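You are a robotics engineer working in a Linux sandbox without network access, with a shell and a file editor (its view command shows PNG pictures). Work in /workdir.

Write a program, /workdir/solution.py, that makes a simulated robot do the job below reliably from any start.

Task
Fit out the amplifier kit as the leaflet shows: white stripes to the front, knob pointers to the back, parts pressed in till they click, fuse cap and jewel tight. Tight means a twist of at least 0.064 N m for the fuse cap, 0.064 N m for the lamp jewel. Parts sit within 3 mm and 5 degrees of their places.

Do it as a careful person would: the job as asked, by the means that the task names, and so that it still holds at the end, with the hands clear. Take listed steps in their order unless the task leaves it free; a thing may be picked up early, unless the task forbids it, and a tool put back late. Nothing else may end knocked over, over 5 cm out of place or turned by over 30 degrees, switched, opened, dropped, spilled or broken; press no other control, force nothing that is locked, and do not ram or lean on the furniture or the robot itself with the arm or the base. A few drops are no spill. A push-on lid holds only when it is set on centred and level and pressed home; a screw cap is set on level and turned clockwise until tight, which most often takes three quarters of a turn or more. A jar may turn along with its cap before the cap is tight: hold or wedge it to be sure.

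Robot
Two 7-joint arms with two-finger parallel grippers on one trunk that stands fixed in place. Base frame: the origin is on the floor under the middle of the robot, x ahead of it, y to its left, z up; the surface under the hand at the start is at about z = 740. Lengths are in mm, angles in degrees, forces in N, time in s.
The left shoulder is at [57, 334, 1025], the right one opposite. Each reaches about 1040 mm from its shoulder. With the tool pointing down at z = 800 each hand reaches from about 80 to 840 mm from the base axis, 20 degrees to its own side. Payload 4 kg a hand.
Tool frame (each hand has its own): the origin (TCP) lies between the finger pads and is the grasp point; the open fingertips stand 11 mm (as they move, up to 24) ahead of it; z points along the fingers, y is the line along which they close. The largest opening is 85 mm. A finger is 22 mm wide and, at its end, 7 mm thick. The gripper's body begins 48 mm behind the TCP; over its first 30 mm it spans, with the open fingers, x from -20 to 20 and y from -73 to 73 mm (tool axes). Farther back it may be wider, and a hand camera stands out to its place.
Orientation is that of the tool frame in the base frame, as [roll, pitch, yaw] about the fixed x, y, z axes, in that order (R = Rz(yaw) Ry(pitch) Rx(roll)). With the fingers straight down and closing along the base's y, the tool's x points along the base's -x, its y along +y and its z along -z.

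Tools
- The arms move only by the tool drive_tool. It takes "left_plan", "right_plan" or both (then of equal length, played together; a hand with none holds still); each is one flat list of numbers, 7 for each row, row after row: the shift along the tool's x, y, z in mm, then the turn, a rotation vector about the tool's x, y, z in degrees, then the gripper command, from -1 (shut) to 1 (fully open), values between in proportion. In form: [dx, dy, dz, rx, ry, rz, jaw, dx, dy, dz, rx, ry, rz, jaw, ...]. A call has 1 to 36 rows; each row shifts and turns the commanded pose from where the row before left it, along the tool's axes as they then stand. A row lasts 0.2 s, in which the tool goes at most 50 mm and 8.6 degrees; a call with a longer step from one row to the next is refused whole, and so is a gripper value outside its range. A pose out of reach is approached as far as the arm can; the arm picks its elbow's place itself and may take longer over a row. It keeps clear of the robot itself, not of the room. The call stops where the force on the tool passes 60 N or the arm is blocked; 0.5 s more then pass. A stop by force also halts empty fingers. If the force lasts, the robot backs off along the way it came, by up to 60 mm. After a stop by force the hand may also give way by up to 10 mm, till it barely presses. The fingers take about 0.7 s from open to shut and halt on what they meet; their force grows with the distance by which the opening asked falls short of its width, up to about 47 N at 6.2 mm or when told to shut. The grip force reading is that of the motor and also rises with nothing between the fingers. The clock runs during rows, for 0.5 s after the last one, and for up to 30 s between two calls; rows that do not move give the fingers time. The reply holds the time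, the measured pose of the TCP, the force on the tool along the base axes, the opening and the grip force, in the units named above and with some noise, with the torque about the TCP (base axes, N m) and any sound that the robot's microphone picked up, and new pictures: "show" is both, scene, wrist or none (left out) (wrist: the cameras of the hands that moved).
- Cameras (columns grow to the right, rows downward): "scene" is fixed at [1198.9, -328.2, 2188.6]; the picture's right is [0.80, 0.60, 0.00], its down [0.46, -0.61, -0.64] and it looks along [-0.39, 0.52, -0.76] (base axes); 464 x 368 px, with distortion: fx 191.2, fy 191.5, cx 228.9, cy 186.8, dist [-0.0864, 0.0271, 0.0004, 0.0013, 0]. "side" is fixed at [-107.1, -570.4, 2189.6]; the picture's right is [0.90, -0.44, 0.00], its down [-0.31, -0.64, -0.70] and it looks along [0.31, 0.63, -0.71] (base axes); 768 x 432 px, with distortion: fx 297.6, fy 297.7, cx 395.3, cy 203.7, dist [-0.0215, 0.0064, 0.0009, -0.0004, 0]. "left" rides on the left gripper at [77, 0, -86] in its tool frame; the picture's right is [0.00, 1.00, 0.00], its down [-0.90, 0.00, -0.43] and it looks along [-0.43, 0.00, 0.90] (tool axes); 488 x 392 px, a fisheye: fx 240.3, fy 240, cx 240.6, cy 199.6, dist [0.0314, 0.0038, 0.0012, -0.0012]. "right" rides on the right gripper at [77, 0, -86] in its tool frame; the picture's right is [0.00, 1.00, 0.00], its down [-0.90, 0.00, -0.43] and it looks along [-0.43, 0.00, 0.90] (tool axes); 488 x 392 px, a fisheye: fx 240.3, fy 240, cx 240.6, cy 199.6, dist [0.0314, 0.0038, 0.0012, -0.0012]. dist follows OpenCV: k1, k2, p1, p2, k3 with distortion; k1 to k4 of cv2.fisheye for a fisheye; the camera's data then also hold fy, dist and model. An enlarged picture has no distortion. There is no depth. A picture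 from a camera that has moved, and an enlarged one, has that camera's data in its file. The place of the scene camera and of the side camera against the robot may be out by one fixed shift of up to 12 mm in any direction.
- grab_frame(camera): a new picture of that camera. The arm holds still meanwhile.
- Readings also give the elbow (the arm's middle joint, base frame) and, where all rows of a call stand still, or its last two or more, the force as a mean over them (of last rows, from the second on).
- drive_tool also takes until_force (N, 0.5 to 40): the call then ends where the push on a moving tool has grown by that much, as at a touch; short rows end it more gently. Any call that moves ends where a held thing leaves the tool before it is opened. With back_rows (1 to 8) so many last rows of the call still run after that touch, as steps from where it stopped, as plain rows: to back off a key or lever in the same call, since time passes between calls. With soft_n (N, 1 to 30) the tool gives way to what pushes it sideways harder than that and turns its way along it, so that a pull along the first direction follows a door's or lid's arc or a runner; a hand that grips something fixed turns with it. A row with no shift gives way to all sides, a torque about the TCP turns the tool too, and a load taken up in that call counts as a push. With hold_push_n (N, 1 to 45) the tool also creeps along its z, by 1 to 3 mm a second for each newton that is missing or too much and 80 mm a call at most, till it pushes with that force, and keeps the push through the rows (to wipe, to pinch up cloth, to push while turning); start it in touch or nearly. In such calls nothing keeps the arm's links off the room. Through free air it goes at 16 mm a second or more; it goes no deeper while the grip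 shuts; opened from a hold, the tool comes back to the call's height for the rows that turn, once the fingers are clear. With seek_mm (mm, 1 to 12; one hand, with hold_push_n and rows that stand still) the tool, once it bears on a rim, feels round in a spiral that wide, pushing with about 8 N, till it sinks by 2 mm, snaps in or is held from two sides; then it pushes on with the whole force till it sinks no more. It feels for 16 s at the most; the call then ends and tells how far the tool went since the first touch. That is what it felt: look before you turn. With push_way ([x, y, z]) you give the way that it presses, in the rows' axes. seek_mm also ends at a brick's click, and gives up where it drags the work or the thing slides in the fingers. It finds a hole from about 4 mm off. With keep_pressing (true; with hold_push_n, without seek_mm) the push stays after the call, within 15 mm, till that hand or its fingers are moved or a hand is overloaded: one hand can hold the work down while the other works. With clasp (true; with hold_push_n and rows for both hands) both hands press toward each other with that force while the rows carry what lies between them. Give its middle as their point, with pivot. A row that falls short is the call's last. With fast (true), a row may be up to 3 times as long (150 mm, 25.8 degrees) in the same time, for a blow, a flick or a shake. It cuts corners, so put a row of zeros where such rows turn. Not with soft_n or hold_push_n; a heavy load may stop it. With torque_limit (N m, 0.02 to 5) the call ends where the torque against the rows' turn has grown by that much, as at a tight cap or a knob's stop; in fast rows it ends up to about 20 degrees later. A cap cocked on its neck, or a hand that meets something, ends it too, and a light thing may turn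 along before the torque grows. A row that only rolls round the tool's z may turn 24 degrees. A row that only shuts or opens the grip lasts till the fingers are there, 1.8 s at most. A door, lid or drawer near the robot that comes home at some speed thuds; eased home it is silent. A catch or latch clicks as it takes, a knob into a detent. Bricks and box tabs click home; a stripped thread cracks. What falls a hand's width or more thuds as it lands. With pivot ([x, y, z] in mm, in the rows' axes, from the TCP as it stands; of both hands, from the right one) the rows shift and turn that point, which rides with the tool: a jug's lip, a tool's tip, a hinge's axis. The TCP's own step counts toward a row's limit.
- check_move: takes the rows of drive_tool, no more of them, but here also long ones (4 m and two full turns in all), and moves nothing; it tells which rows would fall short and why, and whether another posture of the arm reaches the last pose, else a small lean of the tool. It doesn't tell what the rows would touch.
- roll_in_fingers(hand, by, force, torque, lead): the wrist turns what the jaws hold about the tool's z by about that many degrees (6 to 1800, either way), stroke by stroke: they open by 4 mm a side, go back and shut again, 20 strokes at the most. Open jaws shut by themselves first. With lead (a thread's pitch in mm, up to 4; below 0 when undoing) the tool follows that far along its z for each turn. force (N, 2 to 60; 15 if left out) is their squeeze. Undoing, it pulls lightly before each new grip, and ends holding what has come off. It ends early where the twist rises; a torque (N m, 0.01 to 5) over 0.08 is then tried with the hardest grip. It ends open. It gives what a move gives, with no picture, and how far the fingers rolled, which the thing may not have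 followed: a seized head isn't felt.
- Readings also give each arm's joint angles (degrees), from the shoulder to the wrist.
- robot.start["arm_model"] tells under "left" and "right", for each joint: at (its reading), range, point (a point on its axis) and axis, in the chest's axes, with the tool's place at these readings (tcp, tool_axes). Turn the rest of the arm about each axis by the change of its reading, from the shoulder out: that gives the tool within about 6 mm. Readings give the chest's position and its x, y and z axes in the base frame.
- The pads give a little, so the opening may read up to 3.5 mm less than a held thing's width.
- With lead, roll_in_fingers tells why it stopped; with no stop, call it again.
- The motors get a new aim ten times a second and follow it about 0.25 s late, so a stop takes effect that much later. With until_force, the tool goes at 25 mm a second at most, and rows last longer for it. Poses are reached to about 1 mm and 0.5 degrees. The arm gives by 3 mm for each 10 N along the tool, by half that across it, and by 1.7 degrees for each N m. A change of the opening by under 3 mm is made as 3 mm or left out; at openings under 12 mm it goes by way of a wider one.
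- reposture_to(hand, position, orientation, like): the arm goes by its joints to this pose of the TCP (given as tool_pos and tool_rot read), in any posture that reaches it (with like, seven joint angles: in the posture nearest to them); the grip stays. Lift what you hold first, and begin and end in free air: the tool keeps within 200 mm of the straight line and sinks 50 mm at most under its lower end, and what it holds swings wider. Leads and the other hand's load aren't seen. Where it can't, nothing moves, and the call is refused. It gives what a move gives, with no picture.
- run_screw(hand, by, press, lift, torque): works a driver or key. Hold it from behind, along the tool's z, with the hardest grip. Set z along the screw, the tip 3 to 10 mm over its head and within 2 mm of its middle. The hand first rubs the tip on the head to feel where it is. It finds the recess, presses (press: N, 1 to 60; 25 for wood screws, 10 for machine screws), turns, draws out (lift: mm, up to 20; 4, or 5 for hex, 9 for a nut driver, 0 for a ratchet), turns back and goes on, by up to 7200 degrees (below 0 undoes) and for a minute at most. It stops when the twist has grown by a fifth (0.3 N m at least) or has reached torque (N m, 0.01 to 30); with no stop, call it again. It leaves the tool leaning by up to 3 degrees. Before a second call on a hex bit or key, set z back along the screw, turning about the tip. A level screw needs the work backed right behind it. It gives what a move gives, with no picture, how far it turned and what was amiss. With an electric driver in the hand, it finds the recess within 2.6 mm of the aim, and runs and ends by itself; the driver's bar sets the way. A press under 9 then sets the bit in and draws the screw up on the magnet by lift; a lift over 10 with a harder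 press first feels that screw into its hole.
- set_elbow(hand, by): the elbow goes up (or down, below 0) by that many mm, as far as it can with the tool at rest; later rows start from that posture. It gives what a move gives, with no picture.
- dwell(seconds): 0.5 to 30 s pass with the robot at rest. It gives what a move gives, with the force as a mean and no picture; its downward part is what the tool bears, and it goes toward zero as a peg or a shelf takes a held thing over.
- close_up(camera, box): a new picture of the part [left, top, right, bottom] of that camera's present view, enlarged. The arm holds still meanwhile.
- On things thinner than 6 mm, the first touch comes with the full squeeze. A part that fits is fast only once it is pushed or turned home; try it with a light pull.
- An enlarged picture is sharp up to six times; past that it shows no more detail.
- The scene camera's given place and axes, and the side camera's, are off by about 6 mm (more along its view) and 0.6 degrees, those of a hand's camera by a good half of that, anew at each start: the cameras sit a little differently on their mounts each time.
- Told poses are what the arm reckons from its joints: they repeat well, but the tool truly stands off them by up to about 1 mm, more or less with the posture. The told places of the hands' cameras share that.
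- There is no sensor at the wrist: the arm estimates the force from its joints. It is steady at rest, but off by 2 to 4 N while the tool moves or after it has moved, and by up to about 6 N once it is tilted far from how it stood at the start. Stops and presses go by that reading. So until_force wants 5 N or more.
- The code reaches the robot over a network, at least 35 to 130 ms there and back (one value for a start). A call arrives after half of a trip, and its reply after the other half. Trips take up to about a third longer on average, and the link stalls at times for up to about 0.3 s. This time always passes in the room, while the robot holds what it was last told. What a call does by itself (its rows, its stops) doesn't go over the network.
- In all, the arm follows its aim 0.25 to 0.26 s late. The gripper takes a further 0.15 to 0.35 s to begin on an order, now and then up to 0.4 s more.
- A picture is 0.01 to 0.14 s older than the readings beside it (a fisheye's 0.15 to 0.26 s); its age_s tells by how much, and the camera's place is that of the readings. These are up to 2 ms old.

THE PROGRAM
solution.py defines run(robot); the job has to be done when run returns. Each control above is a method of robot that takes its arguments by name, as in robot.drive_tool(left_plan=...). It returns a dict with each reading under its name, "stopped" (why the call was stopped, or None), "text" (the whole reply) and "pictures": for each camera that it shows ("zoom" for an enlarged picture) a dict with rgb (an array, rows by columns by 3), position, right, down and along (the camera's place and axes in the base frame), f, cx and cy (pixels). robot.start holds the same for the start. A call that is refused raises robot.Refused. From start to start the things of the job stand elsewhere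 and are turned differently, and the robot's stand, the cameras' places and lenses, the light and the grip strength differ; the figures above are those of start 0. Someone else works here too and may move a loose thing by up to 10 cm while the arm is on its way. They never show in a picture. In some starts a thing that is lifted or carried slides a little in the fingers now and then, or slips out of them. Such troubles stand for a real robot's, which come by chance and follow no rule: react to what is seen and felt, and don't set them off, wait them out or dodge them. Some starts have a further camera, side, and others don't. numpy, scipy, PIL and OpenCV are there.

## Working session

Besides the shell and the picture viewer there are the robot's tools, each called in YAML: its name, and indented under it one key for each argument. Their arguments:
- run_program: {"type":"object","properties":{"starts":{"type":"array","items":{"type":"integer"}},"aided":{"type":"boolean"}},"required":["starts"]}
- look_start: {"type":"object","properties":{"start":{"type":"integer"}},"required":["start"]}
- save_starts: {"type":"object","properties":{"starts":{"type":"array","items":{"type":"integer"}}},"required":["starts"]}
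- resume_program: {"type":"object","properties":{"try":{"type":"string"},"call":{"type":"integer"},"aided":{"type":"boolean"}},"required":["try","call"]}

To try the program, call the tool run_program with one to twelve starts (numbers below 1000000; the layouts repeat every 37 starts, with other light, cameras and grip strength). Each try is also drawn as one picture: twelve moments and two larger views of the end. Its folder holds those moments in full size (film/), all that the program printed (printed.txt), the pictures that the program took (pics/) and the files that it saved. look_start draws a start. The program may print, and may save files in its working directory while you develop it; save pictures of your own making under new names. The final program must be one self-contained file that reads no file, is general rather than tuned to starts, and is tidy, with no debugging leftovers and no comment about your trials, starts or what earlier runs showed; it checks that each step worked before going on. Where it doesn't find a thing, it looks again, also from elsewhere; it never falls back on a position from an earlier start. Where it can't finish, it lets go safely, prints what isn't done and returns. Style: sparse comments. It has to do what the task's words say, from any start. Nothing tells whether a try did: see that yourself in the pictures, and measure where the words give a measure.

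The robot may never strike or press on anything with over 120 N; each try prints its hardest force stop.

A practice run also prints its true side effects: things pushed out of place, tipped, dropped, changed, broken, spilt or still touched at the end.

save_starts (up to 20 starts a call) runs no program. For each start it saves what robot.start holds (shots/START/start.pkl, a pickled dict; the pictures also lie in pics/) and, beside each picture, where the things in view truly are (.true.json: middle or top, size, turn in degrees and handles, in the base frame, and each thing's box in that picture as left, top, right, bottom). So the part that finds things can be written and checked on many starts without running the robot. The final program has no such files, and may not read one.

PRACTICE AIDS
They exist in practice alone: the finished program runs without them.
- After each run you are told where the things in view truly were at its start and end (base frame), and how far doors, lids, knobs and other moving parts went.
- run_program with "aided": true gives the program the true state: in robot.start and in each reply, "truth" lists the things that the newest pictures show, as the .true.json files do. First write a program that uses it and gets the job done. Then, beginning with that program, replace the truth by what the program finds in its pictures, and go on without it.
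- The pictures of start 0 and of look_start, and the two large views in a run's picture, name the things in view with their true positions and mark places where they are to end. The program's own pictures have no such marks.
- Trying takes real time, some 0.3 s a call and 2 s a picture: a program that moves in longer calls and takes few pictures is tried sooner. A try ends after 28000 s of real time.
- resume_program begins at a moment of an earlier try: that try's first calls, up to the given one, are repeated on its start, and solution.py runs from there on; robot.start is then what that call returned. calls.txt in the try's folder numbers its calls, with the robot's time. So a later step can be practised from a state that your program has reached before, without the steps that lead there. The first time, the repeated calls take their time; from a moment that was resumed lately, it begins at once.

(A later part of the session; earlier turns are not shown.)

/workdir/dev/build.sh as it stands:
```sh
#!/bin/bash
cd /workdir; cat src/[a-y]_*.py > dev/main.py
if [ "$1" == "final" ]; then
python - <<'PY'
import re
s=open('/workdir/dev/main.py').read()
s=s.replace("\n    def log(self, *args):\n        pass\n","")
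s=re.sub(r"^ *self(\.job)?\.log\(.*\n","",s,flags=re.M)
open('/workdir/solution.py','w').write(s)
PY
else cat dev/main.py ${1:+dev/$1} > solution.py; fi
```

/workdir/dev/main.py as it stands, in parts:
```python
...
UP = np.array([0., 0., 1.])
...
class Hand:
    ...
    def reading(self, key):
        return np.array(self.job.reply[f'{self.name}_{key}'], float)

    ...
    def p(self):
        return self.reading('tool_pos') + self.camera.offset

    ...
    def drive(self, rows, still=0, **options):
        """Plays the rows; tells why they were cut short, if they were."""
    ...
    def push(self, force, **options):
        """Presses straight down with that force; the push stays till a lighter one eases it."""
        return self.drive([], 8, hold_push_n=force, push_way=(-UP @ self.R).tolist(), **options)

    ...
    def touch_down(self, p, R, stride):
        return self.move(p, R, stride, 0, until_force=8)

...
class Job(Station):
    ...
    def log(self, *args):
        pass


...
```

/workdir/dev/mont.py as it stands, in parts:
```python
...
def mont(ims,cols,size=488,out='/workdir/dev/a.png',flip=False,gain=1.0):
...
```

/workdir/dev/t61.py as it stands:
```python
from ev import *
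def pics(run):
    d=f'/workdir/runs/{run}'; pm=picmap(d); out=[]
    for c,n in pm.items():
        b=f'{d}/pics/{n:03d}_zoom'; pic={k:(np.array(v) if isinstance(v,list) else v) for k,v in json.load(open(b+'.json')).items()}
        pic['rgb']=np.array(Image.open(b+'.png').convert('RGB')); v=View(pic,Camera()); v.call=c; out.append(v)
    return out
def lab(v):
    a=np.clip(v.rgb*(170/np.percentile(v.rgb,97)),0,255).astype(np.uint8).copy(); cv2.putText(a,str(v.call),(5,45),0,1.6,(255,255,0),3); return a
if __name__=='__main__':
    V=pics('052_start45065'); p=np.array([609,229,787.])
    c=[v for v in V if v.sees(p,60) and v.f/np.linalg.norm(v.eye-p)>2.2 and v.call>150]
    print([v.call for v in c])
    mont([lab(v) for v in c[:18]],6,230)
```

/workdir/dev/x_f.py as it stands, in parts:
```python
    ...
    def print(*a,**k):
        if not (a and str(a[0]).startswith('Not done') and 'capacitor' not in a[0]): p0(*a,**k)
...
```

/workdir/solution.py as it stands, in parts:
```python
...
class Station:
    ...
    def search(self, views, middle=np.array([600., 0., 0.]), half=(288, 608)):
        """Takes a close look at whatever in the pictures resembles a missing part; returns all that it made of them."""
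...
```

```bash
cd /workdir; cat dev/x_f.py; sed -n 60,130p dev/h_log.py; awk '{printf "%s:%s:%s ", $1,$2,substr($4,1,2)}' runs/055_start202651/calls.txt | tr ' ' '\n' | sed -n 395,620p | tr '\n' ' ' | sed 's/:dr//g'
```

```text
_due=Job.is_due
Job.is_due=lambda job,place: place[0]=='capacitor' and _due(job,place)
PLACES_ALL=PLACES
_run2=run
def run(robot):
    robot.start['pictures']={h:robot.grab_frame(camera=h)['pictures'][h] for h in ('left','right')}
    global print
    p0=print
    def print(*a,**k):
        if not (a and str(a[0]).startswith('Not done') and 'capacitor' not in a[0]): p0(*a,**k)
    _run2(robot)
for n in ('fetch','inspect','reseat','screw'): before(Job,n)(state)
@after(Station,'survey')
def _(r,V,st):
    b=st.bench; L('survey',*[f'{f.origin[:2].round()}{f.yaw:.0f}' for f in (b.chassis,b.block,b.tray)],'missing',b.missing(),' '.join(f"{p.name[:3]}{'' if p.upright else '_L'}:{p.score:.2f}" for p in b.parts),'back',round(b.back),'off',st.hands[0].camera.offset[:2].round(1),round(time.time()-D.t0))
    EV('survey',views=V,fixes=[(np.r_[h.camera.fix,h.camera.offset],h.camera.cast) for h in st.hands],**bpack(b))
@after(Station,'examine')
def _(r,V,st,p): L(' examine',p.name,f'{p.score:.2f}->{r.score:.2f}',r.middle.round(1),r.axis,vs(r)); EV('examine',views=V,guess=ppack(p),part=ppack(r),score=r.score)
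@before(Station,'search')
def _(st,views,*a): EV('search',views=D.views[-len(views):],args=a,**bpack(st.bench)); L(' search',st.bench.missing(),len(views))
@after(Station,'find_mark')
def _(r,V,st,p): L(' mark',p.name,p.home and p.home[1:],len(V),vs(p),'' if p.mark is None or not p.home else f'wanted {st.turn_wanted(p):.1f}'); EV('mark',views=V,part=ppack(p))
@after(Station,'check_chassis')
def _(r,V,st): L(' chassis',r,st.bench.chassis)
@after(Station,'check_board')
def _(r,V,st,n): L(' board',n,r,getattr(st.bench,n)); EV('board',views=V,name=n,**bpack(st.bench))
def leg(st,l):
    L('DRAG' if l.dragged else 'LEG',l.part.name,l.part.middle.round(),'LR'[l.hand],l.hold[:3],'spin',l.spin,f'cost {l.cost:.0f}',l.goal.home or f'stop {l.goal.foot.round()} {l.goal.axis}',round(time.time()-D.t0)); EV('leg',part=ppack(l.part),goal=ppack(l.goal),**bpack(st.bench))
before(Job,'carry')(leg); before(Job,'drag')(leg)
@before(Job,'reseat')
def _(st,p): L('RESEAT',p.home,p.fast)
@before(Job,'screw')
def _(st,p): L('SCREW',p.home)
_rf=Job.reach_for
def rf(st,h,p,hold,spin):
    global fitted
    f0=fitted
    def f(part,views,*a):
        fit=f0(part,views,*a); L('  reach',part.name,f'{fit.score:.2f}','moved',np.round(fit.middle-part.middle,1),vs(fit)); EV('reach',views=D.views[-1:],part=ppack(part),fit=ppack(fit),score=fit.score); return fit
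    fitted=f
    try: return _rf(st,h,p,hold,spin)
    finally: fitted=f0
Job.reach_for=rf
@after(Job,'take')
def _(r,V,st,h,p,*a): L('  took w',h.width)
_ch=Job.check_hold
def ch(st,h):
    was=replace(h.held); n=len(D.views); _ch(st,h)
    if len(D.views)>n: L('  hold w',h.width,'was',vs(was.moved(h.p,h.R),h.R),'| turned',round(wrap(bearing(h.carried.mark)-bearing(was.moved(h.p,h.R).mark)),1)); EV('hold',views=D.views[-1:],held=ppack(was),now=ppack(h.held))
Job.check_hold=ch
_aim=Job.aim
def aim(st,h,g):
    n=len(h.misses); r=_aim(st,h,g); L('  aim',(r.foot-g.foot)[:2],'fresh',len(h.misses)-n,vs(h.carried,h.R)); EV('aim',views=D.views[-1:],goal=ppack(g),held=ppack(h.held)); return r
Job.aim=aim
_si=Job.set_in
def si(st,h,g,*a):
    was=replace(h.held); r=_si(st,h,g,*a); L('  set_in',r,'off',(was.moved(h.p,h.R).foot-g.foot).round(1)); return r
Job.set_in=si
@before(Job,'recover')
def _(st): L('RECOVER')
_print=print
def print(*a,**k):
    if 'file' not in k:
        L('SAID',*a); D.said+=1
        if sys.exc_info()[0] not in (None,Trouble): L('EXC',traceback.format_exc())
    _print(*a,**k)
@after(Job,'advance')
def _(r,V,st,place):
    if st.is_done(place): L('DONE',place)
    if st.shaken: L('SHAKEN',[p.home for p in st.shaken])
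_run=run
def run(robot):
    try: _run(Proxy(robot))
    except BaseException: L(traceback.format_exc()); _print(traceback.format_exc()[-200:])
    L('end',round(time.time()-D.t0),'cpu',round(time.process_time()),'MB',resource.getrusage(resource.RUSAGE_SELF).ru_maxrss//1000)
395:666.8 396:666.9:cl 397:667.6:ch 398:674.8 399:674.8:cl 400:676.1 401:679.3 402:680.9 403:683.6 404:683.7:ch 405:690.5 406:690.6:cl 407:691.8 408:696.2 409:698.3 410:700.4 411:702.6 412:704.8 413:707.0 414:708.5 415:710.1 416:711.7 417:713.3 418:714.9 419:716.4 420:718.0 421:719.6 422:721.6 423:723.2 424:724.4 425:726.6 426:729.2 427:731.2 428:732.4 429:732.5:ch 430:734.9 431:735.0:cl 432:735.0:ch 433:737.4 434:737.5:cl 435:737.8:ch 436:740.2 437:740.2:cl 438:740.5:ch 439:744.5 440:744.6:cl 441:745.9 442:749.4 443:750.8 444:752.3 445:753.9 446:755.7 447:755.8:ch 448:757.8 449:757.9:cl 450:758.0:cl 451:759.2 452:761.1 453:764.0 454:764.1:cl 455:766.3 456:768.5 457:770.3 458:772.0 459:772.2:ch 460:775.0 461:775.0:cl 462:775.6:ch 463:783.0 464:783.1:cl 465:784.3 466:787.5 467:789.6 468:792.4 469:792.5:ch 470:799.3 471:799.4:cl 472:800.6 473:805.0 474:807.9 475:810.1 476:812.2 477:814.4 478:816.2 479:818.0 480:818.4:ch 481:823.8 482:823.8:cl 483:825.1 484:826.3 485:829.5 486:831.0 487:833.8 488:833.9:ch 489:839.6 490:840.8 491:840.9:cl 492:842.1 493:846.5 494:848.2 495:849.9 496:853.0 497:854.8 498:858.1 499:859.8 500:864.2 501:866.3 502:868.5 503:870.3 504:872.1 505:872.4:ch 506:878.1 507:878.2:cl 508:879.5 509:882.7 510:884.3 511:887.0 512:887.2:ch 513:893.0 514:893.1:cl 515:894.3 516:898.6 517:901.4 518:903.6 519:905.8 520:908.0 521:909.8 522:911.5 523:912.2:ch 524:919.8 525:919.9:cl 526:921.1 527:922.6 528:924.2 529:926.8 530:926.9:ch 531:934.8 532:935.8 533:935.9:cl 534:937.1 535:938.8 536:940.6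 537:946.5 538:948.7 539:950.1 540:951.4 541:952.8 542:954.2 543:955.6 544:957.0 545:958.4 546:959.7 547:961.1 548:961.6:ch 549:969.2 550:969.3:cl 551:970.5 552:973.3 553:974.9 554:977.7 555:977.8:ch 556:985.3 557:985.4:cl 558:986.6 559:989.1 560:990.9 561:1009.3 562:1011.4 563:1013.2 564:1014.8 565:1015.1:ch 566:1022.9 567:1025.1 568:1025.2:ch 569:1029.6 570:1029.6:cl 571:1030.9 572:1033.6 573:1035.2 574:1037.5 575:1039.9 576:1041.3 577:1043.7 578:1046.1 579:1047.6 580:1050.0 581:1052.4 582:1053.8 583:1056.1 584:1058.5 585:1060.1 586:1062.5 587:1064.8 588:1066.2 589:1068.6 590:1071.0 591:1072.6 592:1074.9 593:1077.3 594:1078.7 595:1081.1 596:1083.5 597:1085.0 598:1087.4 599:1089.8 600:1091.2 601:1093.6 602:1096.0 603:1097.6 604:1100.0 605:1103.1 606:1105.3 607:1107.6 608:1110.0 609:1111.6 610:1114.0 611:1116.3 612:1117.7 613:1120.1 614:1122.5 615:1124.0 616:1126.4 617:1128.8 618:1130.1 619:1132.5 620:1135.0 
```

View /workdir/runs/055_start202651/film.png

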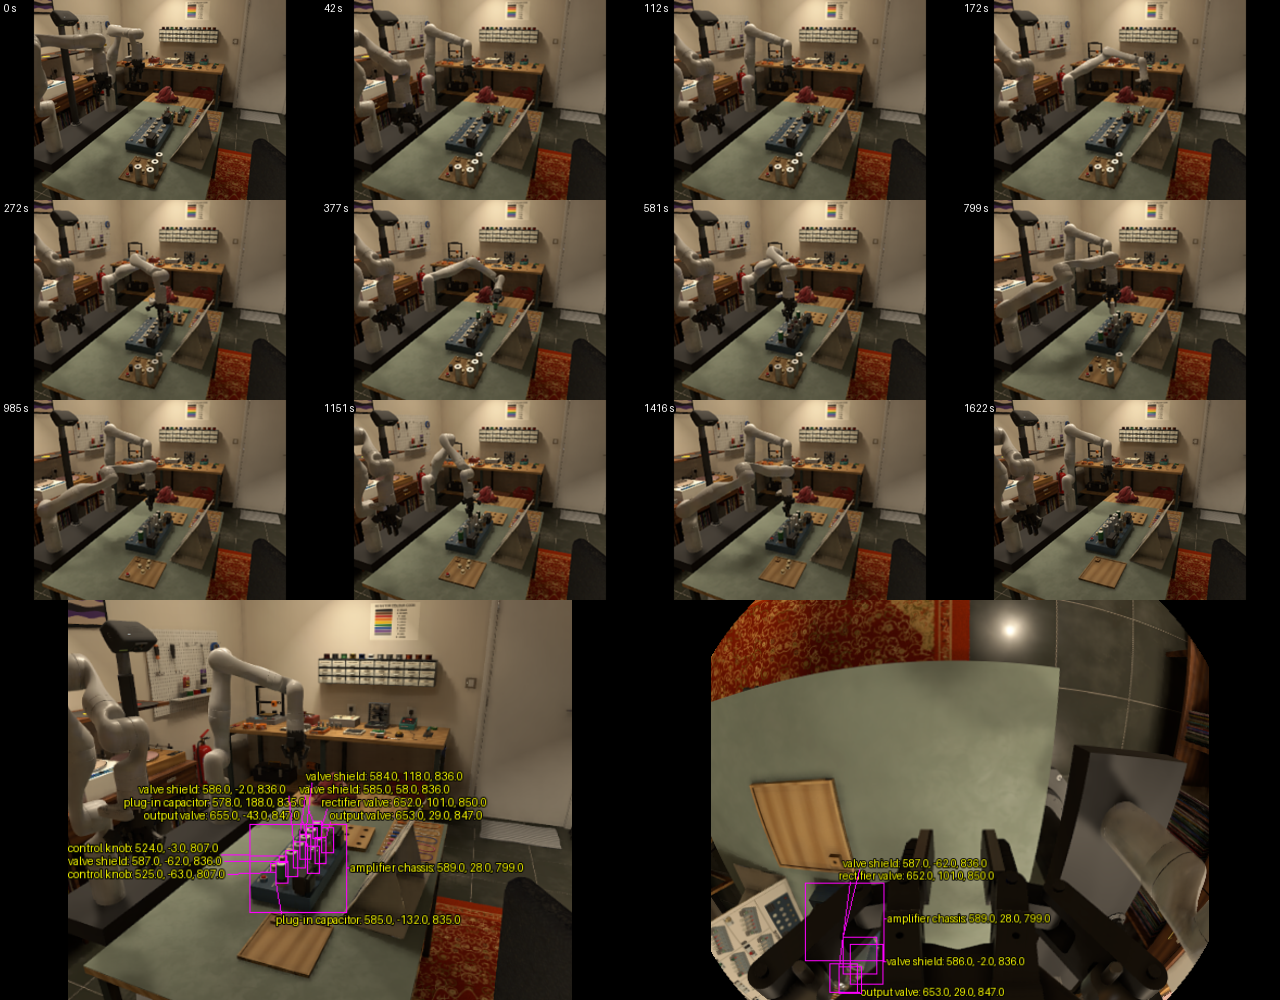

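```bash
cd /workdir
cat > dev/x_g.py <<'EOF'

np.set_printoptions(precision=1, suppress=True, linewidth=200)
def run(robot):
    robot.start['pictures']={h:robot.grab_frame(camera=h)['pictures'][h] for h in ('left','right')}
    job=Job(robot); hand=min(job.hands,key=lambda h:h.p[2]); hand.opening=0
    def say(tag):
        r=job.reply; print(tag,hand.p,'F',hand.reading('wrist_force'),'T',np.round(hand.reading('wrist_torque'),2).tolist(),'w',hand.width,r.get('heard') or '',(r.get('stopped') or '')[-40:])
    def truth():
        r=robot.grab_frame(camera='scene')
        print('   ',[(t['name'][:8],t['centre'],t.get('yaw'),t.get('tilt')) for t in r.get('truth',[]) if np.hypot(t['centre'][0]-584,t['centre'][1]-118)<15 or 'chassis' in t['name']])
    print(hand.name,hand.reading('tool_rot')); say('start'); truth()
    R=hand.R; p=np.r_[hand.p[:2],863.]
    hand.touch_down(p+20*UP,R,45); say('down1')
    hand.touch_down(p-15*UP,R,2.5); say('down2'); truth()
    for f in (25,35,45,45):
        if not job.clicked: hand.push(f); say(f'push{f}')
    hand.push(5); say('push5'); truth()
    z=hand.p[2]
    for k in range(18):
        hand.drive([np.r_[2*UP@hand.R,0,0,0]]*2,3); say(f'pull{k}')
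        if hand.p[2]>z+30 or job.reply['stopped']: break
    truth()
EOF
dev/build.sh x_g.py
```

```text
(no output)
```

resume_program:
  try: "055_start202651"
  call: 407
  aided: true

```text
start 202651: the program ran to its end; ended at 724 s after 22 calls; force stops 0; side effects: va shield3 is still touched; picture: runs/056_start202651/film.png
truly, at the start (base frame, mm): amplifier chassis middle [589.0, 28.0, 799.0], turned -89.0 degrees; output valve middle [710.0, 426.0, 795.0], turned -68.0 degrees; output valve middle [716.0, 294.0, 795.0], turned -123.0 degrees; rectifier valve middle [713.0, 360.0, 797.0], turned -38.0 degrees; plug-in capacitor middle [726.0, 516.0, 757.0], turned -90.0 degrees; plug-in capacitor middle [650.0, 291.0, 782.0], turned -58.0 degrees; preamp valve middle [647.0, 357.0, 781.0], turned -138.0 degrees; preamp valve middle [578.0, 420.0, 781.0], turned -78.0 degrees; preamp valve middle [581.0, 354.0, 781.0], turned -48.0 degrees; preamp valve middle [584.0, 288.0, 781.0], turned -113.0 degrees; valve shield middle [750.0, -247.0, 786.0], turned -89.0 degrees; valve shield middle [751.0, -313.0, 786.0], turned -89.0 degrees; valve shield middle [752.0, -379.0, 786.0], turned -89.0 degrees; valve shield middle [686.0, -380.0, 786.0], turned -89.0 degrees; control knob middle [686.0, -244.0, 755.0], turned -64.0 degrees; control knob middle [697.0, -286.0, 755.0], turned -129.0 degrees
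truly, at the end (base frame, mm): amplifier chassis middle [589.0, 28.0, 799.0], turned -89.0 degrees; output valve middle [653.0, 29.0, 847.0], turned -89.0 degrees; output valve middle [655.0, -43.0, 847.0], turned -91.0 degrees; rectifier valve middle [652.0, 101.0, 850.0], turned -89.0 degrees; plug-in capacitor middle [585.0, -132.0, 835.0], turned -89.0 degrees; plug-in capacitor middle [578.0, 188.0, 835.0], turned -89.0 degrees; preamp valve middle [586.0, -2.0, 834.0], turned -89.0 degrees; preamp valve middle [585.0, 58.0, 834.0], turned -90.0 degrees; preamp valve middle [584.0, 118.0, 835.0], turned -91.0 degrees; preamp valve middle [587.0, -62.0, 834.0], turned -89.0 degrees; valve shield middle [750.0, -247.0, 786.0], turned -89.0 degrees; valve shield middle [751.0, -313.0, 786.0], turned -89.0 degrees; valve shield middle [752.0, -379.0, 786.0], turned -89.0 degrees; valve shield middle [584.0, 118.0, 836.0], turned 91.0 degrees; control knob middle [686.0, -244.0, 755.0], turned -64.0 degrees; control knob middle [697.0, -286.0, 755.0], turned -129.0 degrees
right [ 180.     4.  -163.6]
start [584.6 118.5 978.6] F [ 0.4  0.1 -1. ] T [0.06, 0.34, -0.02] w 35.6  
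    [('amplifie', [589.0, 28.0, 799.0], -89.0, 0), ('preamp v', [584.0, 118.0, 834.0], -89.0, 0), ('valve sh', [586.0, 119.0, 955.0], 91.0, 0)]
down1 [584.3 118.3 882.3] F [0.3 0.2 0.1] T [-0.04, 0.26, -0.1] w 35.6  
down2 [584.4 118.6 874.8] F [-1.2  0.7  0. ] T [0.01, 0.17, 0.14] w 35.6  row's line, as far along as the tool got
    [('amplifie', [589.0, 28.0, 799.0], -89.0, 0), ('preamp v', [584.0, 118.0, 834.0], -89.0, 0), ('valve sh', [585.0, 119.0, 851.0], 91.0, 0)]
push25 [584.8 118.8 874.6] F [-4.4 -3.6 25.6] T [-0.28, 0.5, 0.19] w 35.6  
push35 [587.2 120.4 872.8] F [-0.7 -1.1 34.7] T [-0.67, 0.1, 0.21] w 35.6 pop 
push45 [585.3 118.3 844.1] F [-6.1 -5.6 36.2] T [-1.5, -0.41, 0.24] w 35.6 snap 
push5 [585.2 118.2 844.6] F [-5.3  0.7  5.6] T [-0.25, -0.65, 0.31] w 35.6  
    [('amplifie', [589.0, 28.0, 799.0], -89.0, 0), ('preamp v', [584.0, 118.0, 835.0], -91.0, 0), ('valve sh', [584.0, 118.0, 836.0], 91.0, 0)]
pull0 [585.3 118.5 844.7] F [-0.2 -6.8  2.8] T [1.33, 0.12, -0.23] w 35.6  
pull1 [585.4 118.4 845. ] F [-1.3  0.7 -8.6] T [-0.22, -0.21, 0.07] w 35.6  
pull2 [585.4 118.4 845.2] F [  1.9   0.4 -14.5] T [-0.21, -0.14, -0.06] w 35.6  
pull3 [585.4 118.5 845.2] F [  5.8   1.3 -15.8] T [0.13, -0.28, -0.16] w 35.6  
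pull4 [585.4 118.5 845.2] F [  7.5   2.4 -16.6] T [0.21, -0.41, -0.14] w 35.6  
pull5 [585.4 118.5 845.2] F [  9.2   3.7 -17.4] T [0.26, -0.51, -0.14] w 35.6  
pull6 [585.4 118.5 845.2] F [ 10.7   4.8 -18.1] T [0.33, -0.66, -0.14] w 35.6  
pull7 [585.5 118.5 845.2] F [ 12.3   6.  -18.7] T [0.39, -0.78, -0.15] w 35.6  
pull8 [585.5 118.5 845.2] F [ 13.9   7.2 -19.5] T [0.44, -0.89, -0.16] w 35.6  
pull9 [585.4 118.5 845.2] F [ 2.2 -1.  -6.4] T [-0.04, 0.0, -0.13] w 35.6  e commanded pose is now the measured one
    [('amplifie', [589.0, 28.0, 799.0], -89.0, 0), ('preamp v', [584.0, 118.0, 835.0], -91.0, 0), ('valve sh', [584.0, 118.0, 836.0], 91.0, 0)]
```

```bash
cd /workdir; cp dev/final_v3.py solution.py; python - <<'EOF'
import glob,re,collections,numpy as np
S=collections.defaultdict(list)
for f in sorted(glob.glob('runs/0[34]*/log.txt')):
    run=f.split('/')[1]
    if int(run[:3])<35: continue
    name=None; pecks=0; first=True
    for l in open(f):
        m=re.search(r' LEG (\w+) .*cost \d+ (\(|stop)',l)
        if m: name=m.group(1) if m.group(2)=='(' else None; first=True
        if 'RESEAT' in l: name=None
        m=re.search(r'set_in (\w+) off \[(.*)\]',l)
        if m and name and first:
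            first=False; S[name].append((float(m.group(2).split()[2]),m.group(1),run))
for n,v in S.items():
    z=np.array([a for a,b,_ in v if b=='True']); print(n,len(v),'fail',sum(b!='True' for _,b,_ in v),'pct',np.percentile(z,[0,2,10,50,90,98,100]).round(1))
print(sorted([(a,r[:3]+r[9:]) for a,b,r in S['shield'] if abs(a)>1.5]))
print([(n,a,r[:3]+r[9:]) for n in S for a,b,r in S[n] if a<-1.5 and n!='shield'])
EOF
```

```text
rectifier 48 fail 0 pct [0.  0.3 0.9 1.6 1.8 2.2 2.4]
output 98 fail 4 pct [0.4 0.5 1.1 1.5 1.8 5.1 5.8]
capacitor 116 fail 4 pct [-1.6  0.4  1.2  1.5  1.9  2.6  4.9]
preamp 223 fail 0 pct [0.4 0.9 1.2 1.4 1.8 4.6 6.2]
shield 229 fail 0 pct [-1.8 -0.   1.3  1.7  2.   2.2 15.1]
fuse 51 fail 5 pct [-1.5 -0.9 -0.4  0.   0.4  1.2  1.2]
cap 52 fail 9 pct [-2.6 -2.2 -0.9  0.3  0.7  0.8  1.1]
jewel 52 fail 1 pct [-1.1 -0.9 -0.1  0.3  0.6  0.8  1. ]
knob 224 fail 0 pct [0.2 0.4 1.1 1.6 1.9 2.3 7.3]
[(-1.8, '04078'), (1.6, '0351'), (1.6, '03514'), (1.6, '03514'), (1.6, '0352'), (1.6, '0352'), (1.6, '0352'), (1.6, '03520'), (1.6, '0359'), (1.6, '0359'), (1.6, '03710'), (1.6, '03710'), (1.6, '03710'), (1.6, '03712'), (1.6, '0378'), (1.6, '03863'), (1.6, '03865'), (1.6, '03865'), (1.6, '03866'), (1.6, '03869'), (1.6, '03869'), (1.6, '04067'), (1.6, '04067'), (1.6, '042103'), (1.6, '042116'), (1.6, '042125'), (1.6, '044119'), (1.6, '044119'), (1.6, '044122'), (1.6, '044126'), (1.6, '047127'), (1.6, '047136'), (1.6, '047136'), (1.6, '047142'), (1.6, '047145'), (1.7, '03513'), (1.7, '0352'), (1.7, '03520'), (1.7, '0355'), (1.7, '0355'), (1.7, '03712'), (1.7, '03712'), (1.7, '03717'), (1.7, '0373'), (1.7, '0375'), (1.7, '0378'), (1.7, '0378'), (1.7, '03863'), (1.7, '03863'), (1.7, '03865'), (1.7, '03869'), (1.7, '03870'), (1.7, '04071'), (1.7, '04073'), (1.7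, '04080'), (1.7, '04080'), (1.7, '04097'), (1.7, '042103'), (1.7, '042116'), (1.7, '042141'), (1.7, '042141'), (1.7, '044112'), (1.7, '044122'), (1.7, '044122'), (1.7, '044132'), (1.7, '047130'), (1.7, '047137'), (1.7, '047137'), (1.7, '047145'), (1.7, '047145'), (1.8, '0351'), (1.8, '0351'), (1.8, '03513'), (1.8, '03514'), (1.8, '03514'), (1.8, '03514'), (1.8, '03519'), (1.8, '03519'), (1.8, '0355'), (1.8, '0359'), (1.8, '0359'), (1.8, '03711'), (1.8, '03717'), (1.8, '03861'), (1.8, '03864'), (1.8, '03864'), (1.8, '03865'), (1.8, '03870'), (1.8, '04078'), (1.8, '04092'), (1.8, '04092'), (1.8, '04097'), (1.8, '04097'), (1.8, '042103'), (1.8, '042115'), (1.8, '042115'), (1.8, '042125'), (1.8, '044111'), (1.8, '044111'), (1.8, '044120'), (1.8, '044132'), (1.8, '044135'), (1.8, '047121'), (1.8, '047121'), (1.8, '047130'), (1.8, '047142'), (1.9, '03514'), (1.9, '03519'), (1.9, '0352'), (1.9, '0352'), (1.9, '03520'), (1.9, '03711'), (1.9, '03717'), (1.9, '0373'), (1.9, '03861'), (1.9, '03863'), (1.9, '03870'), (1.9, '04071'), (1.9, '04074'), (1.9, '04074'), (1.9, '04080'), (1.9, '04080'), (1.9, '04097'), (1.9, '042116'), (1.9, '044119'), (1.9, '044135'), (1.9, '047121'), (1.9, '047130'), (1.9, '047142'), (2.0, '03514'), (2.0, '0375'), (2.0, '03861'), (2.0, '03866'), (2.0, '03866'), (2.0, '03870'), (2.0, '042115'), (2.0, '044135'), (2.0, '047127'), (2.0, '047129'), (2.0, '047136'), (2.1, '0351'), (2.1, '03711'), (2.1, '03712'), (2.1, '03716'), (2.1, '03716'), (2.1, '03866'), (2.1, '04067'), (2.1, '04071'), (2.1, '04092'), (2.1, '042103'), (2.1, '047127'), (2.1, '047129'), (2.1, '047130'), (2.2, '03716'), (2.2, '044120'), (2.3, '03716'), (2.3, '042118'), (4.5, '0375'), (15.1, '03514')]
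[('capacitor', -1.6, '044135'), ('fuse', -3.2, '047127'), ('cap', -2.1, '03716'), ('cap', -2.6, '047145')]
```

```bash
cd /workdir/dev; python - <<'EOF'
from t61 import *
V={v.call:v for v in pics('055_start202651')}
print([(c,np.round(V[c].eye,1)) for c in V if 395<c<475])
mont([lab(V[c]) for c in (399,406,440,450,464,471)],3,400)
EOF
```

```text
[(396, array([471. , -60. , 979.1])), (399, array([ 767. , -357.7,  944.3])), (406, array([ 505.5,   96.7, 1058.9])), (431, array([ 480.3,   75.8, 1064.9])), (434, array([ 462.9,  -13.5, 1063.3])), (437, array([464.1,  44. , 991.5])), (440, array([531. , 113.4, 999.4])), (449, array([529.6, 112.9, 993.2])), (450, array([529.6, 112.9, 993.1])), (454, array([529.4, 112.5, 941.6])), (461, array([459.8,  57.2, 983.2])), (464, array([ 810.6, -361.1,  950.1])), (471, array([ 525.7,  105.7, 1065. ]))]
```

View /workdir/dev/a.png

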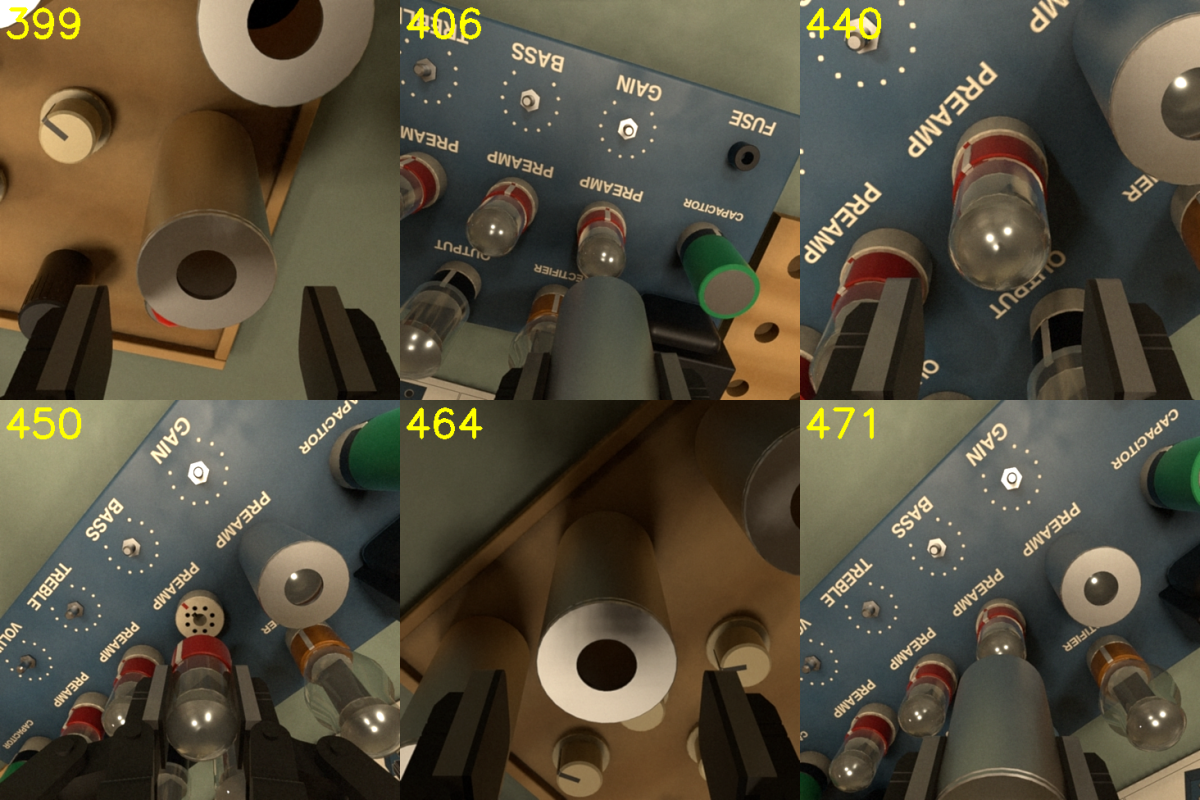

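```bash
cd /workdir; python - <<'EOF'
s=open('dev/x_g.py').read()
s=s[:s.index("    z=hand.p[2]")]
s=s.replace("; say('down1')","").replace("; say('down2'); truth()","").replace("print(hand.name,hand.reading('tool_rot')); say('start'); truth()","pass")
open('dev/x_h.py','w').write(s+'''    z=hand.p[2]
    for f in (15,22,30,37,45):
        hand.drive([],6,hold_push_n=f,push_way=(UP@hand.R).tolist()); say(f'up{f}')
        if hand.p[2]>z+8: break
    truth(); hand.drive([],4); say('rest')
''')
open('dev/x_i.py','w').write(s+'''    z=hand.p[2]
    hand.drive([np.r_[2*UP@hand.R,0,0,0]]*5,3); say('preload')
    for k in range(8):
        hand.drive([np.r_[0,0,0,3*UP@hand.R]],3); say(f'twist{k}')
        if hand.p[2]>z+4: break
    truth()
''')
EOF
dev/build.sh x_h.py
```

```text
(no output)
```

resume_program:
  try: "055_start202651"
  call: 407
  aided: true

```text
start 202651: the program ran to its end; ended at 714 s after 14 calls; force stops 0; side effects: va shield3 is still touched; picture: runs/057_start202651/film.png
truly, at the start (base frame, mm): amplifier chassis middle [589.0, 28.0, 799.0], turned -89.0 degrees; output valve middle [710.0, 426.0, 795.0], turned -68.0 degrees; output valve middle [716.0, 294.0, 795.0], turned -123.0 degrees; rectifier valve middle [713.0, 360.0, 797.0], turned -38.0 degrees; plug-in capacitor middle [726.0, 516.0, 757.0], turned -90.0 degrees; plug-in capacitor middle [650.0, 291.0, 782.0], turned -58.0 degrees; preamp valve middle [647.0, 357.0, 781.0], turned -138.0 degrees; preamp valve middle [578.0, 420.0, 781.0], turned -78.0 degrees; preamp valve middle [581.0, 354.0, 781.0], turned -48.0 degrees; preamp valve middle [584.0, 288.0, 781.0], turned -113.0 degrees; valve shield middle [750.0, -247.0, 786.0],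 turned -89.0 degrees; valve shield middle [751.0, -313.0, 786.0], turned -89.0 degrees; valve shield middle [752.0, -379.0, 786.0], turned -89.0 degrees; valve shield middle [686.0, -380.0, 786.0], turned -89.0 degrees; control knob middle [686.0, -244.0, 755.0], turned -64.0 degrees; control knob middle [697.0, -286.0, 755.0], turned -129.0 degrees
truly, at the end (base frame, mm): amplifier chassis middle [589.0, 28.0, 799.0], turned -89.0 degrees; output valve middle [653.0, 29.0, 847.0], turned -89.0 degrees; output valve middle [654.0, -43.0, 847.0], turned -91.0 degrees; rectifier valve middle [651.0, 101.0, 850.0], turned -89.0 degrees; plug-in capacitor middle [585.0, -132.0, 835.0], turned -89.0 degrees; plug-in capacitor middle [577.0, 188.0, 835.0], turned -89.0 degrees; preamp valve middle [585.0, -2.0, 834.0], turned -89.0 degrees; preamp valve middle [584.0, 58.0, 834.0], turned -89.0 degrees; preamp valve middle [584.0, 118.0, 835.0], turned -87.0 degrees; preamp valve middle [587.0, -62.0, 834.0], turned -88.0 degrees; valve shield middle [750.0, -247.0, 786.0], turned -89.0 degrees; valve shield middle [751.0, -313.0, 786.0], turned -89.0 degrees; valve shield middle [752.0, -379.0, 786.0], turned -89.0 degrees; valve shield middle [584.0, 118.0, 884.0], turned 92.0 degrees; control knob middle [686.0, -244.0, 755.0], turned -64.0 degrees; control knob middle [697.0, -286.0, 755.0], turned -129.0 degrees
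push25 [584.8 119.1 874.5] F [-3.2 -3.7 25. ] T [-0.17, 0.6, 0.07] w 35.6  
push35 [585.6 120.  873.8] F [-4.2 -1.8 35.3] T [-0.71, 0.31, -0.01] w 35.6  
push45 [584.2 118.5 846.1] F [-9.2 -7.4 42.3] T [-0.67, 0.62, 0.15] w 35.6 pop, snap 
push5 [584.1 118.1 846.2] F [-3.8 -1.7  3.6] T [-0.2, 0.07, 0.1] w 35.6  
    [('amplifie', [589.0, 28.0, 799.0], -89.0, 0), ('preamp v', [583.0, 118.0, 835.0], -88.0, 0), ('valve sh', [584.0, 118.0, 836.0], 91.0, 0)]
up15 [584.2 118.  846.3] F [  2.6   0.5 -13.7] T [-0.03, -0.14, 0.06] w 35.6  
up22 [584.3 118.  846.4] F [ 11.3   7.1 -16.8] T [0.08, -0.3, 0.09] w 35.6  
up30 [584.3 121.9 914.1] F [-2.  -2.9 12.7] T [-0.19, 0.34, -0.08] w 35.6 pop 
    [('amplifie', [589.0, 28.0, 799.0], -89.0, 0), ('preamp v', [584.0, 119.0, 835.0], -89.0, 4), ('valve sh', [583.0, 121.0, 894.0], 92.0, 6)]
rest [583.9 118.6 893.9] F [-0.5  1.  -0.3] T [0.01, 0.19, -0.02] w 35.6
```

```bash
cd /workdir; dev/build.sh x_i.py
```

```text
(no output)
```

resume_program:
  try: "055_start202651"
  call: 407
  aided: true

```text
start 202651: the program ran to its end; ended at 721 s after 19 calls; force stops 0; side effects: va shield3 is still touched; picture: runs/058_start202651/film.png
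truly, at the start (base frame, mm): amplifier chassis middle [589.0, 28.0, 799.0], turned -89.0 degrees; output valve middle [710.0, 426.0, 795.0], turned -68.0 degrees; output valve middle [716.0, 294.0, 795.0], turned -123.0 degrees; rectifier valve middle [713.0, 360.0, 797.0], turned -38.0 degrees; plug-in capacitor middle [726.0, 516.0, 757.0], turned -90.0 degrees; plug-in capacitor middle [650.0, 291.0, 782.0], turned -58.0 degrees; preamp valve middle [647.0, 357.0, 781.0], turned -138.0 degrees; preamp valve middle [578.0, 420.0, 781.0], turned -78.0 degrees; preamp valve middle [581.0, 354.0, 781.0], turned -48.0 degrees; preamp valve middle [584.0, 288.0, 781.0], turned -113.0 degrees; valve shield middle [750.0, -247.0, 786.0], turned -89.0 degrees; valve shield middle [751.0, -313.0, 786.0], turned -89.0 degrees; valve shield middle [752.0, -379.0, 786.0], turned -89.0 degrees; valve shield middle [686.0, -380.0, 786.0], turned -89.0 degrees; control knob middle [686.0, -244.0, 755.0], turned -64.0 degrees; control knob middle [697.0, -286.0, 755.0], turned -129.0 degrees
truly, at the end (base frame, mm): amplifier chassis middle [589.0, 28.0, 799.0], turned -89.0 degrees; output valve middle [653.0, 29.0, 847.0], turned -89.0 degrees; output valve middle [655.0, -43.0, 847.0], turned -91.0 degrees; rectifier valve middle [652.0, 101.0, 850.0], turned -89.0 degrees; plug-in capacitor middle [585.0, -132.0, 835.0], turned -89.0 degrees; plug-in capacitor middle [578.0, 188.0, 835.0], turned -89.0 degrees; preamp valve middle [586.0, -2.0, 834.0], turned -89.0 degrees; preamp valve middle [585.0, 58.0, 834.0], turned -90.0 degrees; preamp valve middle [584.0, 118.0, 835.0], turned -88.0 degrees; preamp valve middle [587.0, -62.0, 834.0], turned -89.0 degrees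; valve shield middle [750.0, -247.0, 786.0], turned -89.0 degrees; valve shield middle [751.0, -313.0, 786.0], turned -89.0 degrees; valve shield middle [752.0, -379.0, 786.0], turned -89.0 degrees; valve shield middle [584.0, 118.0, 836.0], turned 116.0 degrees; control knob middle [686.0, -244.0, 755.0], turned -64.0 degrees; control knob middle [697.0, -286.0, 755.0], turned -129.0 degrees
push25 [584.9 118.9 874.5] F [-5.  -4.4 25.3] T [0.0, 0.37, 0.14] w 35.6  
push35 [586.9 120.5 872.7] F [-0.8 -0.8 34. ] T [-0.66, 0.05, 0.11] w 35.6 pop 
push45 [583.9 118.  846.1] F [-14.1 -13.3  43.9] T [-0.63, 0.47, -0.16] w 36.0 snap 
push5 [582.9 117.9 846.2] F [-6.5 -4.   4.3] T [-0.07, 0.0, 0.04] w 36.0  
    [('amplifie', [589.0, 28.0, 799.0], -89.0, 0), ('preamp v', [584.0, 118.0, 835.0], -88.0, 0), ('valve sh', [584.0, 118.0, 836.0], 92.0, 0)]
preload [582.6 117.8 846.3] F [-6.4 -2.5 -8. ] T [-0.09, 0.07, 0.06] w 36.0  
twist0 [582.7 117.8 846.4] F [-4.9 -5.1 -6. ] T [0.5, 0.03, 0.02] w 36.0  
twist1 [582.7 117.7 846.4] F [-5.  -2.1 -6.7] T [0.12, 0.07, -0.22] w 36.0  
twist2 [582.7 117.7 846.4] F [-4.6 -3.3 -6.2] T [0.09, 0.21, -0.28] w 36.0  
twist3 [582.7 117.6 846.4] F [-5.5 -4.5 -6.3] T [0.39, 0.05, -0.12] w 36.0  
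twist4 [582.8 117.6 846.5] F [-5.7 -4.  -7.2] T [0.26, -0.2, 0.01] w 36.0  
twist5 [582.8 117.5 846.5] F [-5.  -5.  -6.8] T [0.07, 0.13, -0.07] w 36.0  
twist6 [582.8 117.5 846.5] F [-4.7 -2.  -8.2] T [-0.11, 0.27, -0.12] w 36.0  
twist7 [582.9 117.4 846.5] F [-4.6 -2.4 -7.7] T [0.23, 0.09, -0.09] w 36.0  
    [('amplifie', [589.0, 28.0, 799.0], -89.0, 0), ('preamp v', [584.0, 118.0, 835.0], -88.0, 0), ('valve sh', [584.0, 118.0, 836.0], 116.0, 0)]
```

```bash
cd /workdir; cp dev/final_v3.py solution.py
```

```text
(no output)
```

```bash
cd /workdir; rm -rf /tmp/src_v3; cp -r src /tmp/src_v3; cat dev/h_resume.py; grep -n "def push" -A4 src/d_arm.py; grep -n "def work" -A50 src/g_job.py; grep -n "def press" -A50 src/g_job.py
```

```text
def restore(job, run, call):
    """Restores the job from the last snapshot at or before that call."""
    evs=[]
    with open(f'/workdir/runs/{run}/events.pkl','rb') as f:
        while True:
            try: evs.append(pickle.load(f))
            except Exception: break
    s=[e for e in evs if e['kind']=='survey'][0]
    for h,(fix,cast) in zip(job.hands,s['fixes']): h.camera.fix,h.camera.offset,h.camera.cast=fix[:6],np.r_[fix,0,0,0][6:9],cast
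    e=[e for e in evs if e['kind']=='state' and e['call']<=call][-1]; b=job.bench
    b.chassis,b.block,b.tray,b.stand=[f and Frame(*f) for f in e['frames']]; b.back=e['back']; b.parts=[Part(*p) for p in e['parts']]
    for h,m in zip(job.hands,e['misses']): h.misses=m
    job.astray=e['astray']; D.calls=call+3
    EV('survey',views=[],fixes=s['fixes'],**bpack(b))
def resume(run_name, call, places=None):
    global run, PLACES
    Job.survey=lambda job: restore(job,run_name,call)
    if places:
        due=Job.is_due
        Job.is_due=lambda job,place: places(place) and due(job,place)
    inner=run
    class Start:
        def __init__(s,r):
            s.r=r; s.start=dict(r.dwell(seconds=0.5)); s.start['pictures']={n: r.grab_frame(camera=n)['pictures'][n] for n in ('left','right')}
        def __getattr__(s,n): return getattr(s.r,n)
    run=lambda robot: inner(Start(robot))
208:    def push(self, force, **options):
209-        """Presses straight down with that force; the push stays till a lighter one eases it."""
210-        return self.drive([], 8, hold_push_n=force, push_way=(-UP @ self.R).tolist(), **options)
211-
212-    def seek(self, spiral):
12:    def work(self):
13-        """Goes through the places in the leaflet's order, and back to any that comes undone."""
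14-        steps, troubles = Counter(), Counter()
15-        while places := [place for place in PLACES if self.is_due(place) and steps[place] < 40 and troubles[place] < 7]:
16-            place = places[0]
17-            steps[place] += 1
18-            try:
19-                self.advance(place)
20-            except Exception as trouble:
21-                print(f'{place[0]}: {trouble}')
22-                troubles[place] += 1
23-                with suppress(Trouble, self.robot.Refused):
24-                    self.recover()
25-                if place[0] == 'shield' and not self.bench.at(place):    # it may have turned its valve
26-                    self.bench.at(('preamp', *place[1:])).mark = None
27-            for part in self.shaken:
28-                if not self.is_covered(part):
29-                    part.fast, part.mark = False, None
30-            self.shaken = []
31-
32-    def is_covered(self, part):
33-        return any(self.bench.at((cover, *part.home[1:])) for cover in COVERS if COVERS[cover] == part.name)
34-
35-    def is_done(self, place):
36-        part = self.bench.at(place)
37-        if not (part and part.score and part.fast) or part.kind.keyed and part.mark is None:
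38-            return False
39-        return abs(self.turn_wanted(part)) < (3 if self.reseated[place] < 3 else 4.5)
40-
41-    def is_due(self, place):
42-        name, x, y = place
43-        return not self.is_done(place) and (name not in COVERS or self.is_done((COVERS[name], x, y)))
44-
45-    def advance(self, place):
46-        part = self.bench.at(place)
47-        if not part:
48-            self.fetch(self.bench.target(place))
49-        elif not part.score or part.kind.keyed and part.mark is None:
50-            self.inspect(part)
51-        elif part.name in SCREWED:
52-            self.screw(part)
53-        elif part.name in PRESSED:
54-            self.reseat(part)
55-        else:
56-            part.fast = True
57-
58-    def turn_wanted(self, part):
59-        return wrap(self.bench.chassis.yaw - 90 - bearing(part.mark)) if part.kind.keyed else 0
60-
61-    def inspect(self, part):
62-        """Looks at a part whose pose is in doubt or whose mark is not known."""
250:    def press(self, hand, goal):
251-        """Turns the held part, which stands in its place, till its mark is true, and presses it till it clicks."""
252-        self.check_hold(hand)
253-        part = hand.carried
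254-        if abs(self.turn_wanted(part)) > 1:
255-            R = rot(UP, self.turn_wanted(part))
256-            hand.move(part.foot + R @ (hand.p - part.foot), R @ hand.R)
257-        for force in (25, 35, 45, 45):
258-            if not self.clicked:
259-                hand.push(force)
260-        if not self.clicked:
261-            hand.drive([np.r_[-2.5 * UP @ hand.R, 0, 0, 0]] * 3, 2)
262-        hand.push(5)
263-        goal = replace(goal, mark=None)
264-        if not self.clicked or self.shaken and goal.name in COVERS:
265-            why = 'the valve under it has come loose' if self.clicked else 'it does not click'
266-            self.pull(hand, replace(goal, fast=True))
267-            raise Trouble(why)
268-        self.release(hand, goal)
269-        goal.fast = self.clicked
270-
271-    def reseat(self, part):
272-        """Draws a part that is loose or turned off its seat, and puts it in anew."""
273-        index, hold, spin, _ = plan_strokes(self.bench, part, [10], facing=True)
274-        hand = self.hands[index]
275-        self.reseated[part.home] += 1
276-        self.take(hand, part, hold, spin - 5)
277-        self.pull(hand, replace(part, fast=True))
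278-        self.source = replace(stops_for(self.bench, part, part.foot)[0], mark=part.frame[:, 0])
279-        self.put(hand, self.bench.target(part.home))
280-
281-    def pull(self, hand, part):
282-        """Draws the held part off its seat, or else leaves it there."""
283-        start, resting, hand.pulling = hand.p, hand.reading('wrist_force')[2], True
284-        for _ in range(10):
285-            hand.drive([np.r_[2 * UP @ hand.R, 0, 0, 0]] * 2, 3)
286-            lift, free = hand.p[2] - start[2], resting - hand.reading('wrist_force')[2] < 7
287-            self.log('  pull', hand.p - start, hand.reading('wrist_force'), round(resting, 1))
288-            if lift > (6 if free else 14):
289-                break
290-        hand.pulling = False
291-        if not free:
292-            hand.move(start, stride=4)
293-            hand.push(5)
294-            self.release(hand, replace(part, mark=None))
295-            raise Trouble('it does not come off')
296-
297-    def screw(self, part):
298-        """Turns the part clockwise, stroke by stroke, till the fingers slip on it."""
299-        index, hold, spin, sweep = plan_strokes(self.bench, part, (20, 30, 45, 60, 90, 120))
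300-        hand = self.hands[index]
```

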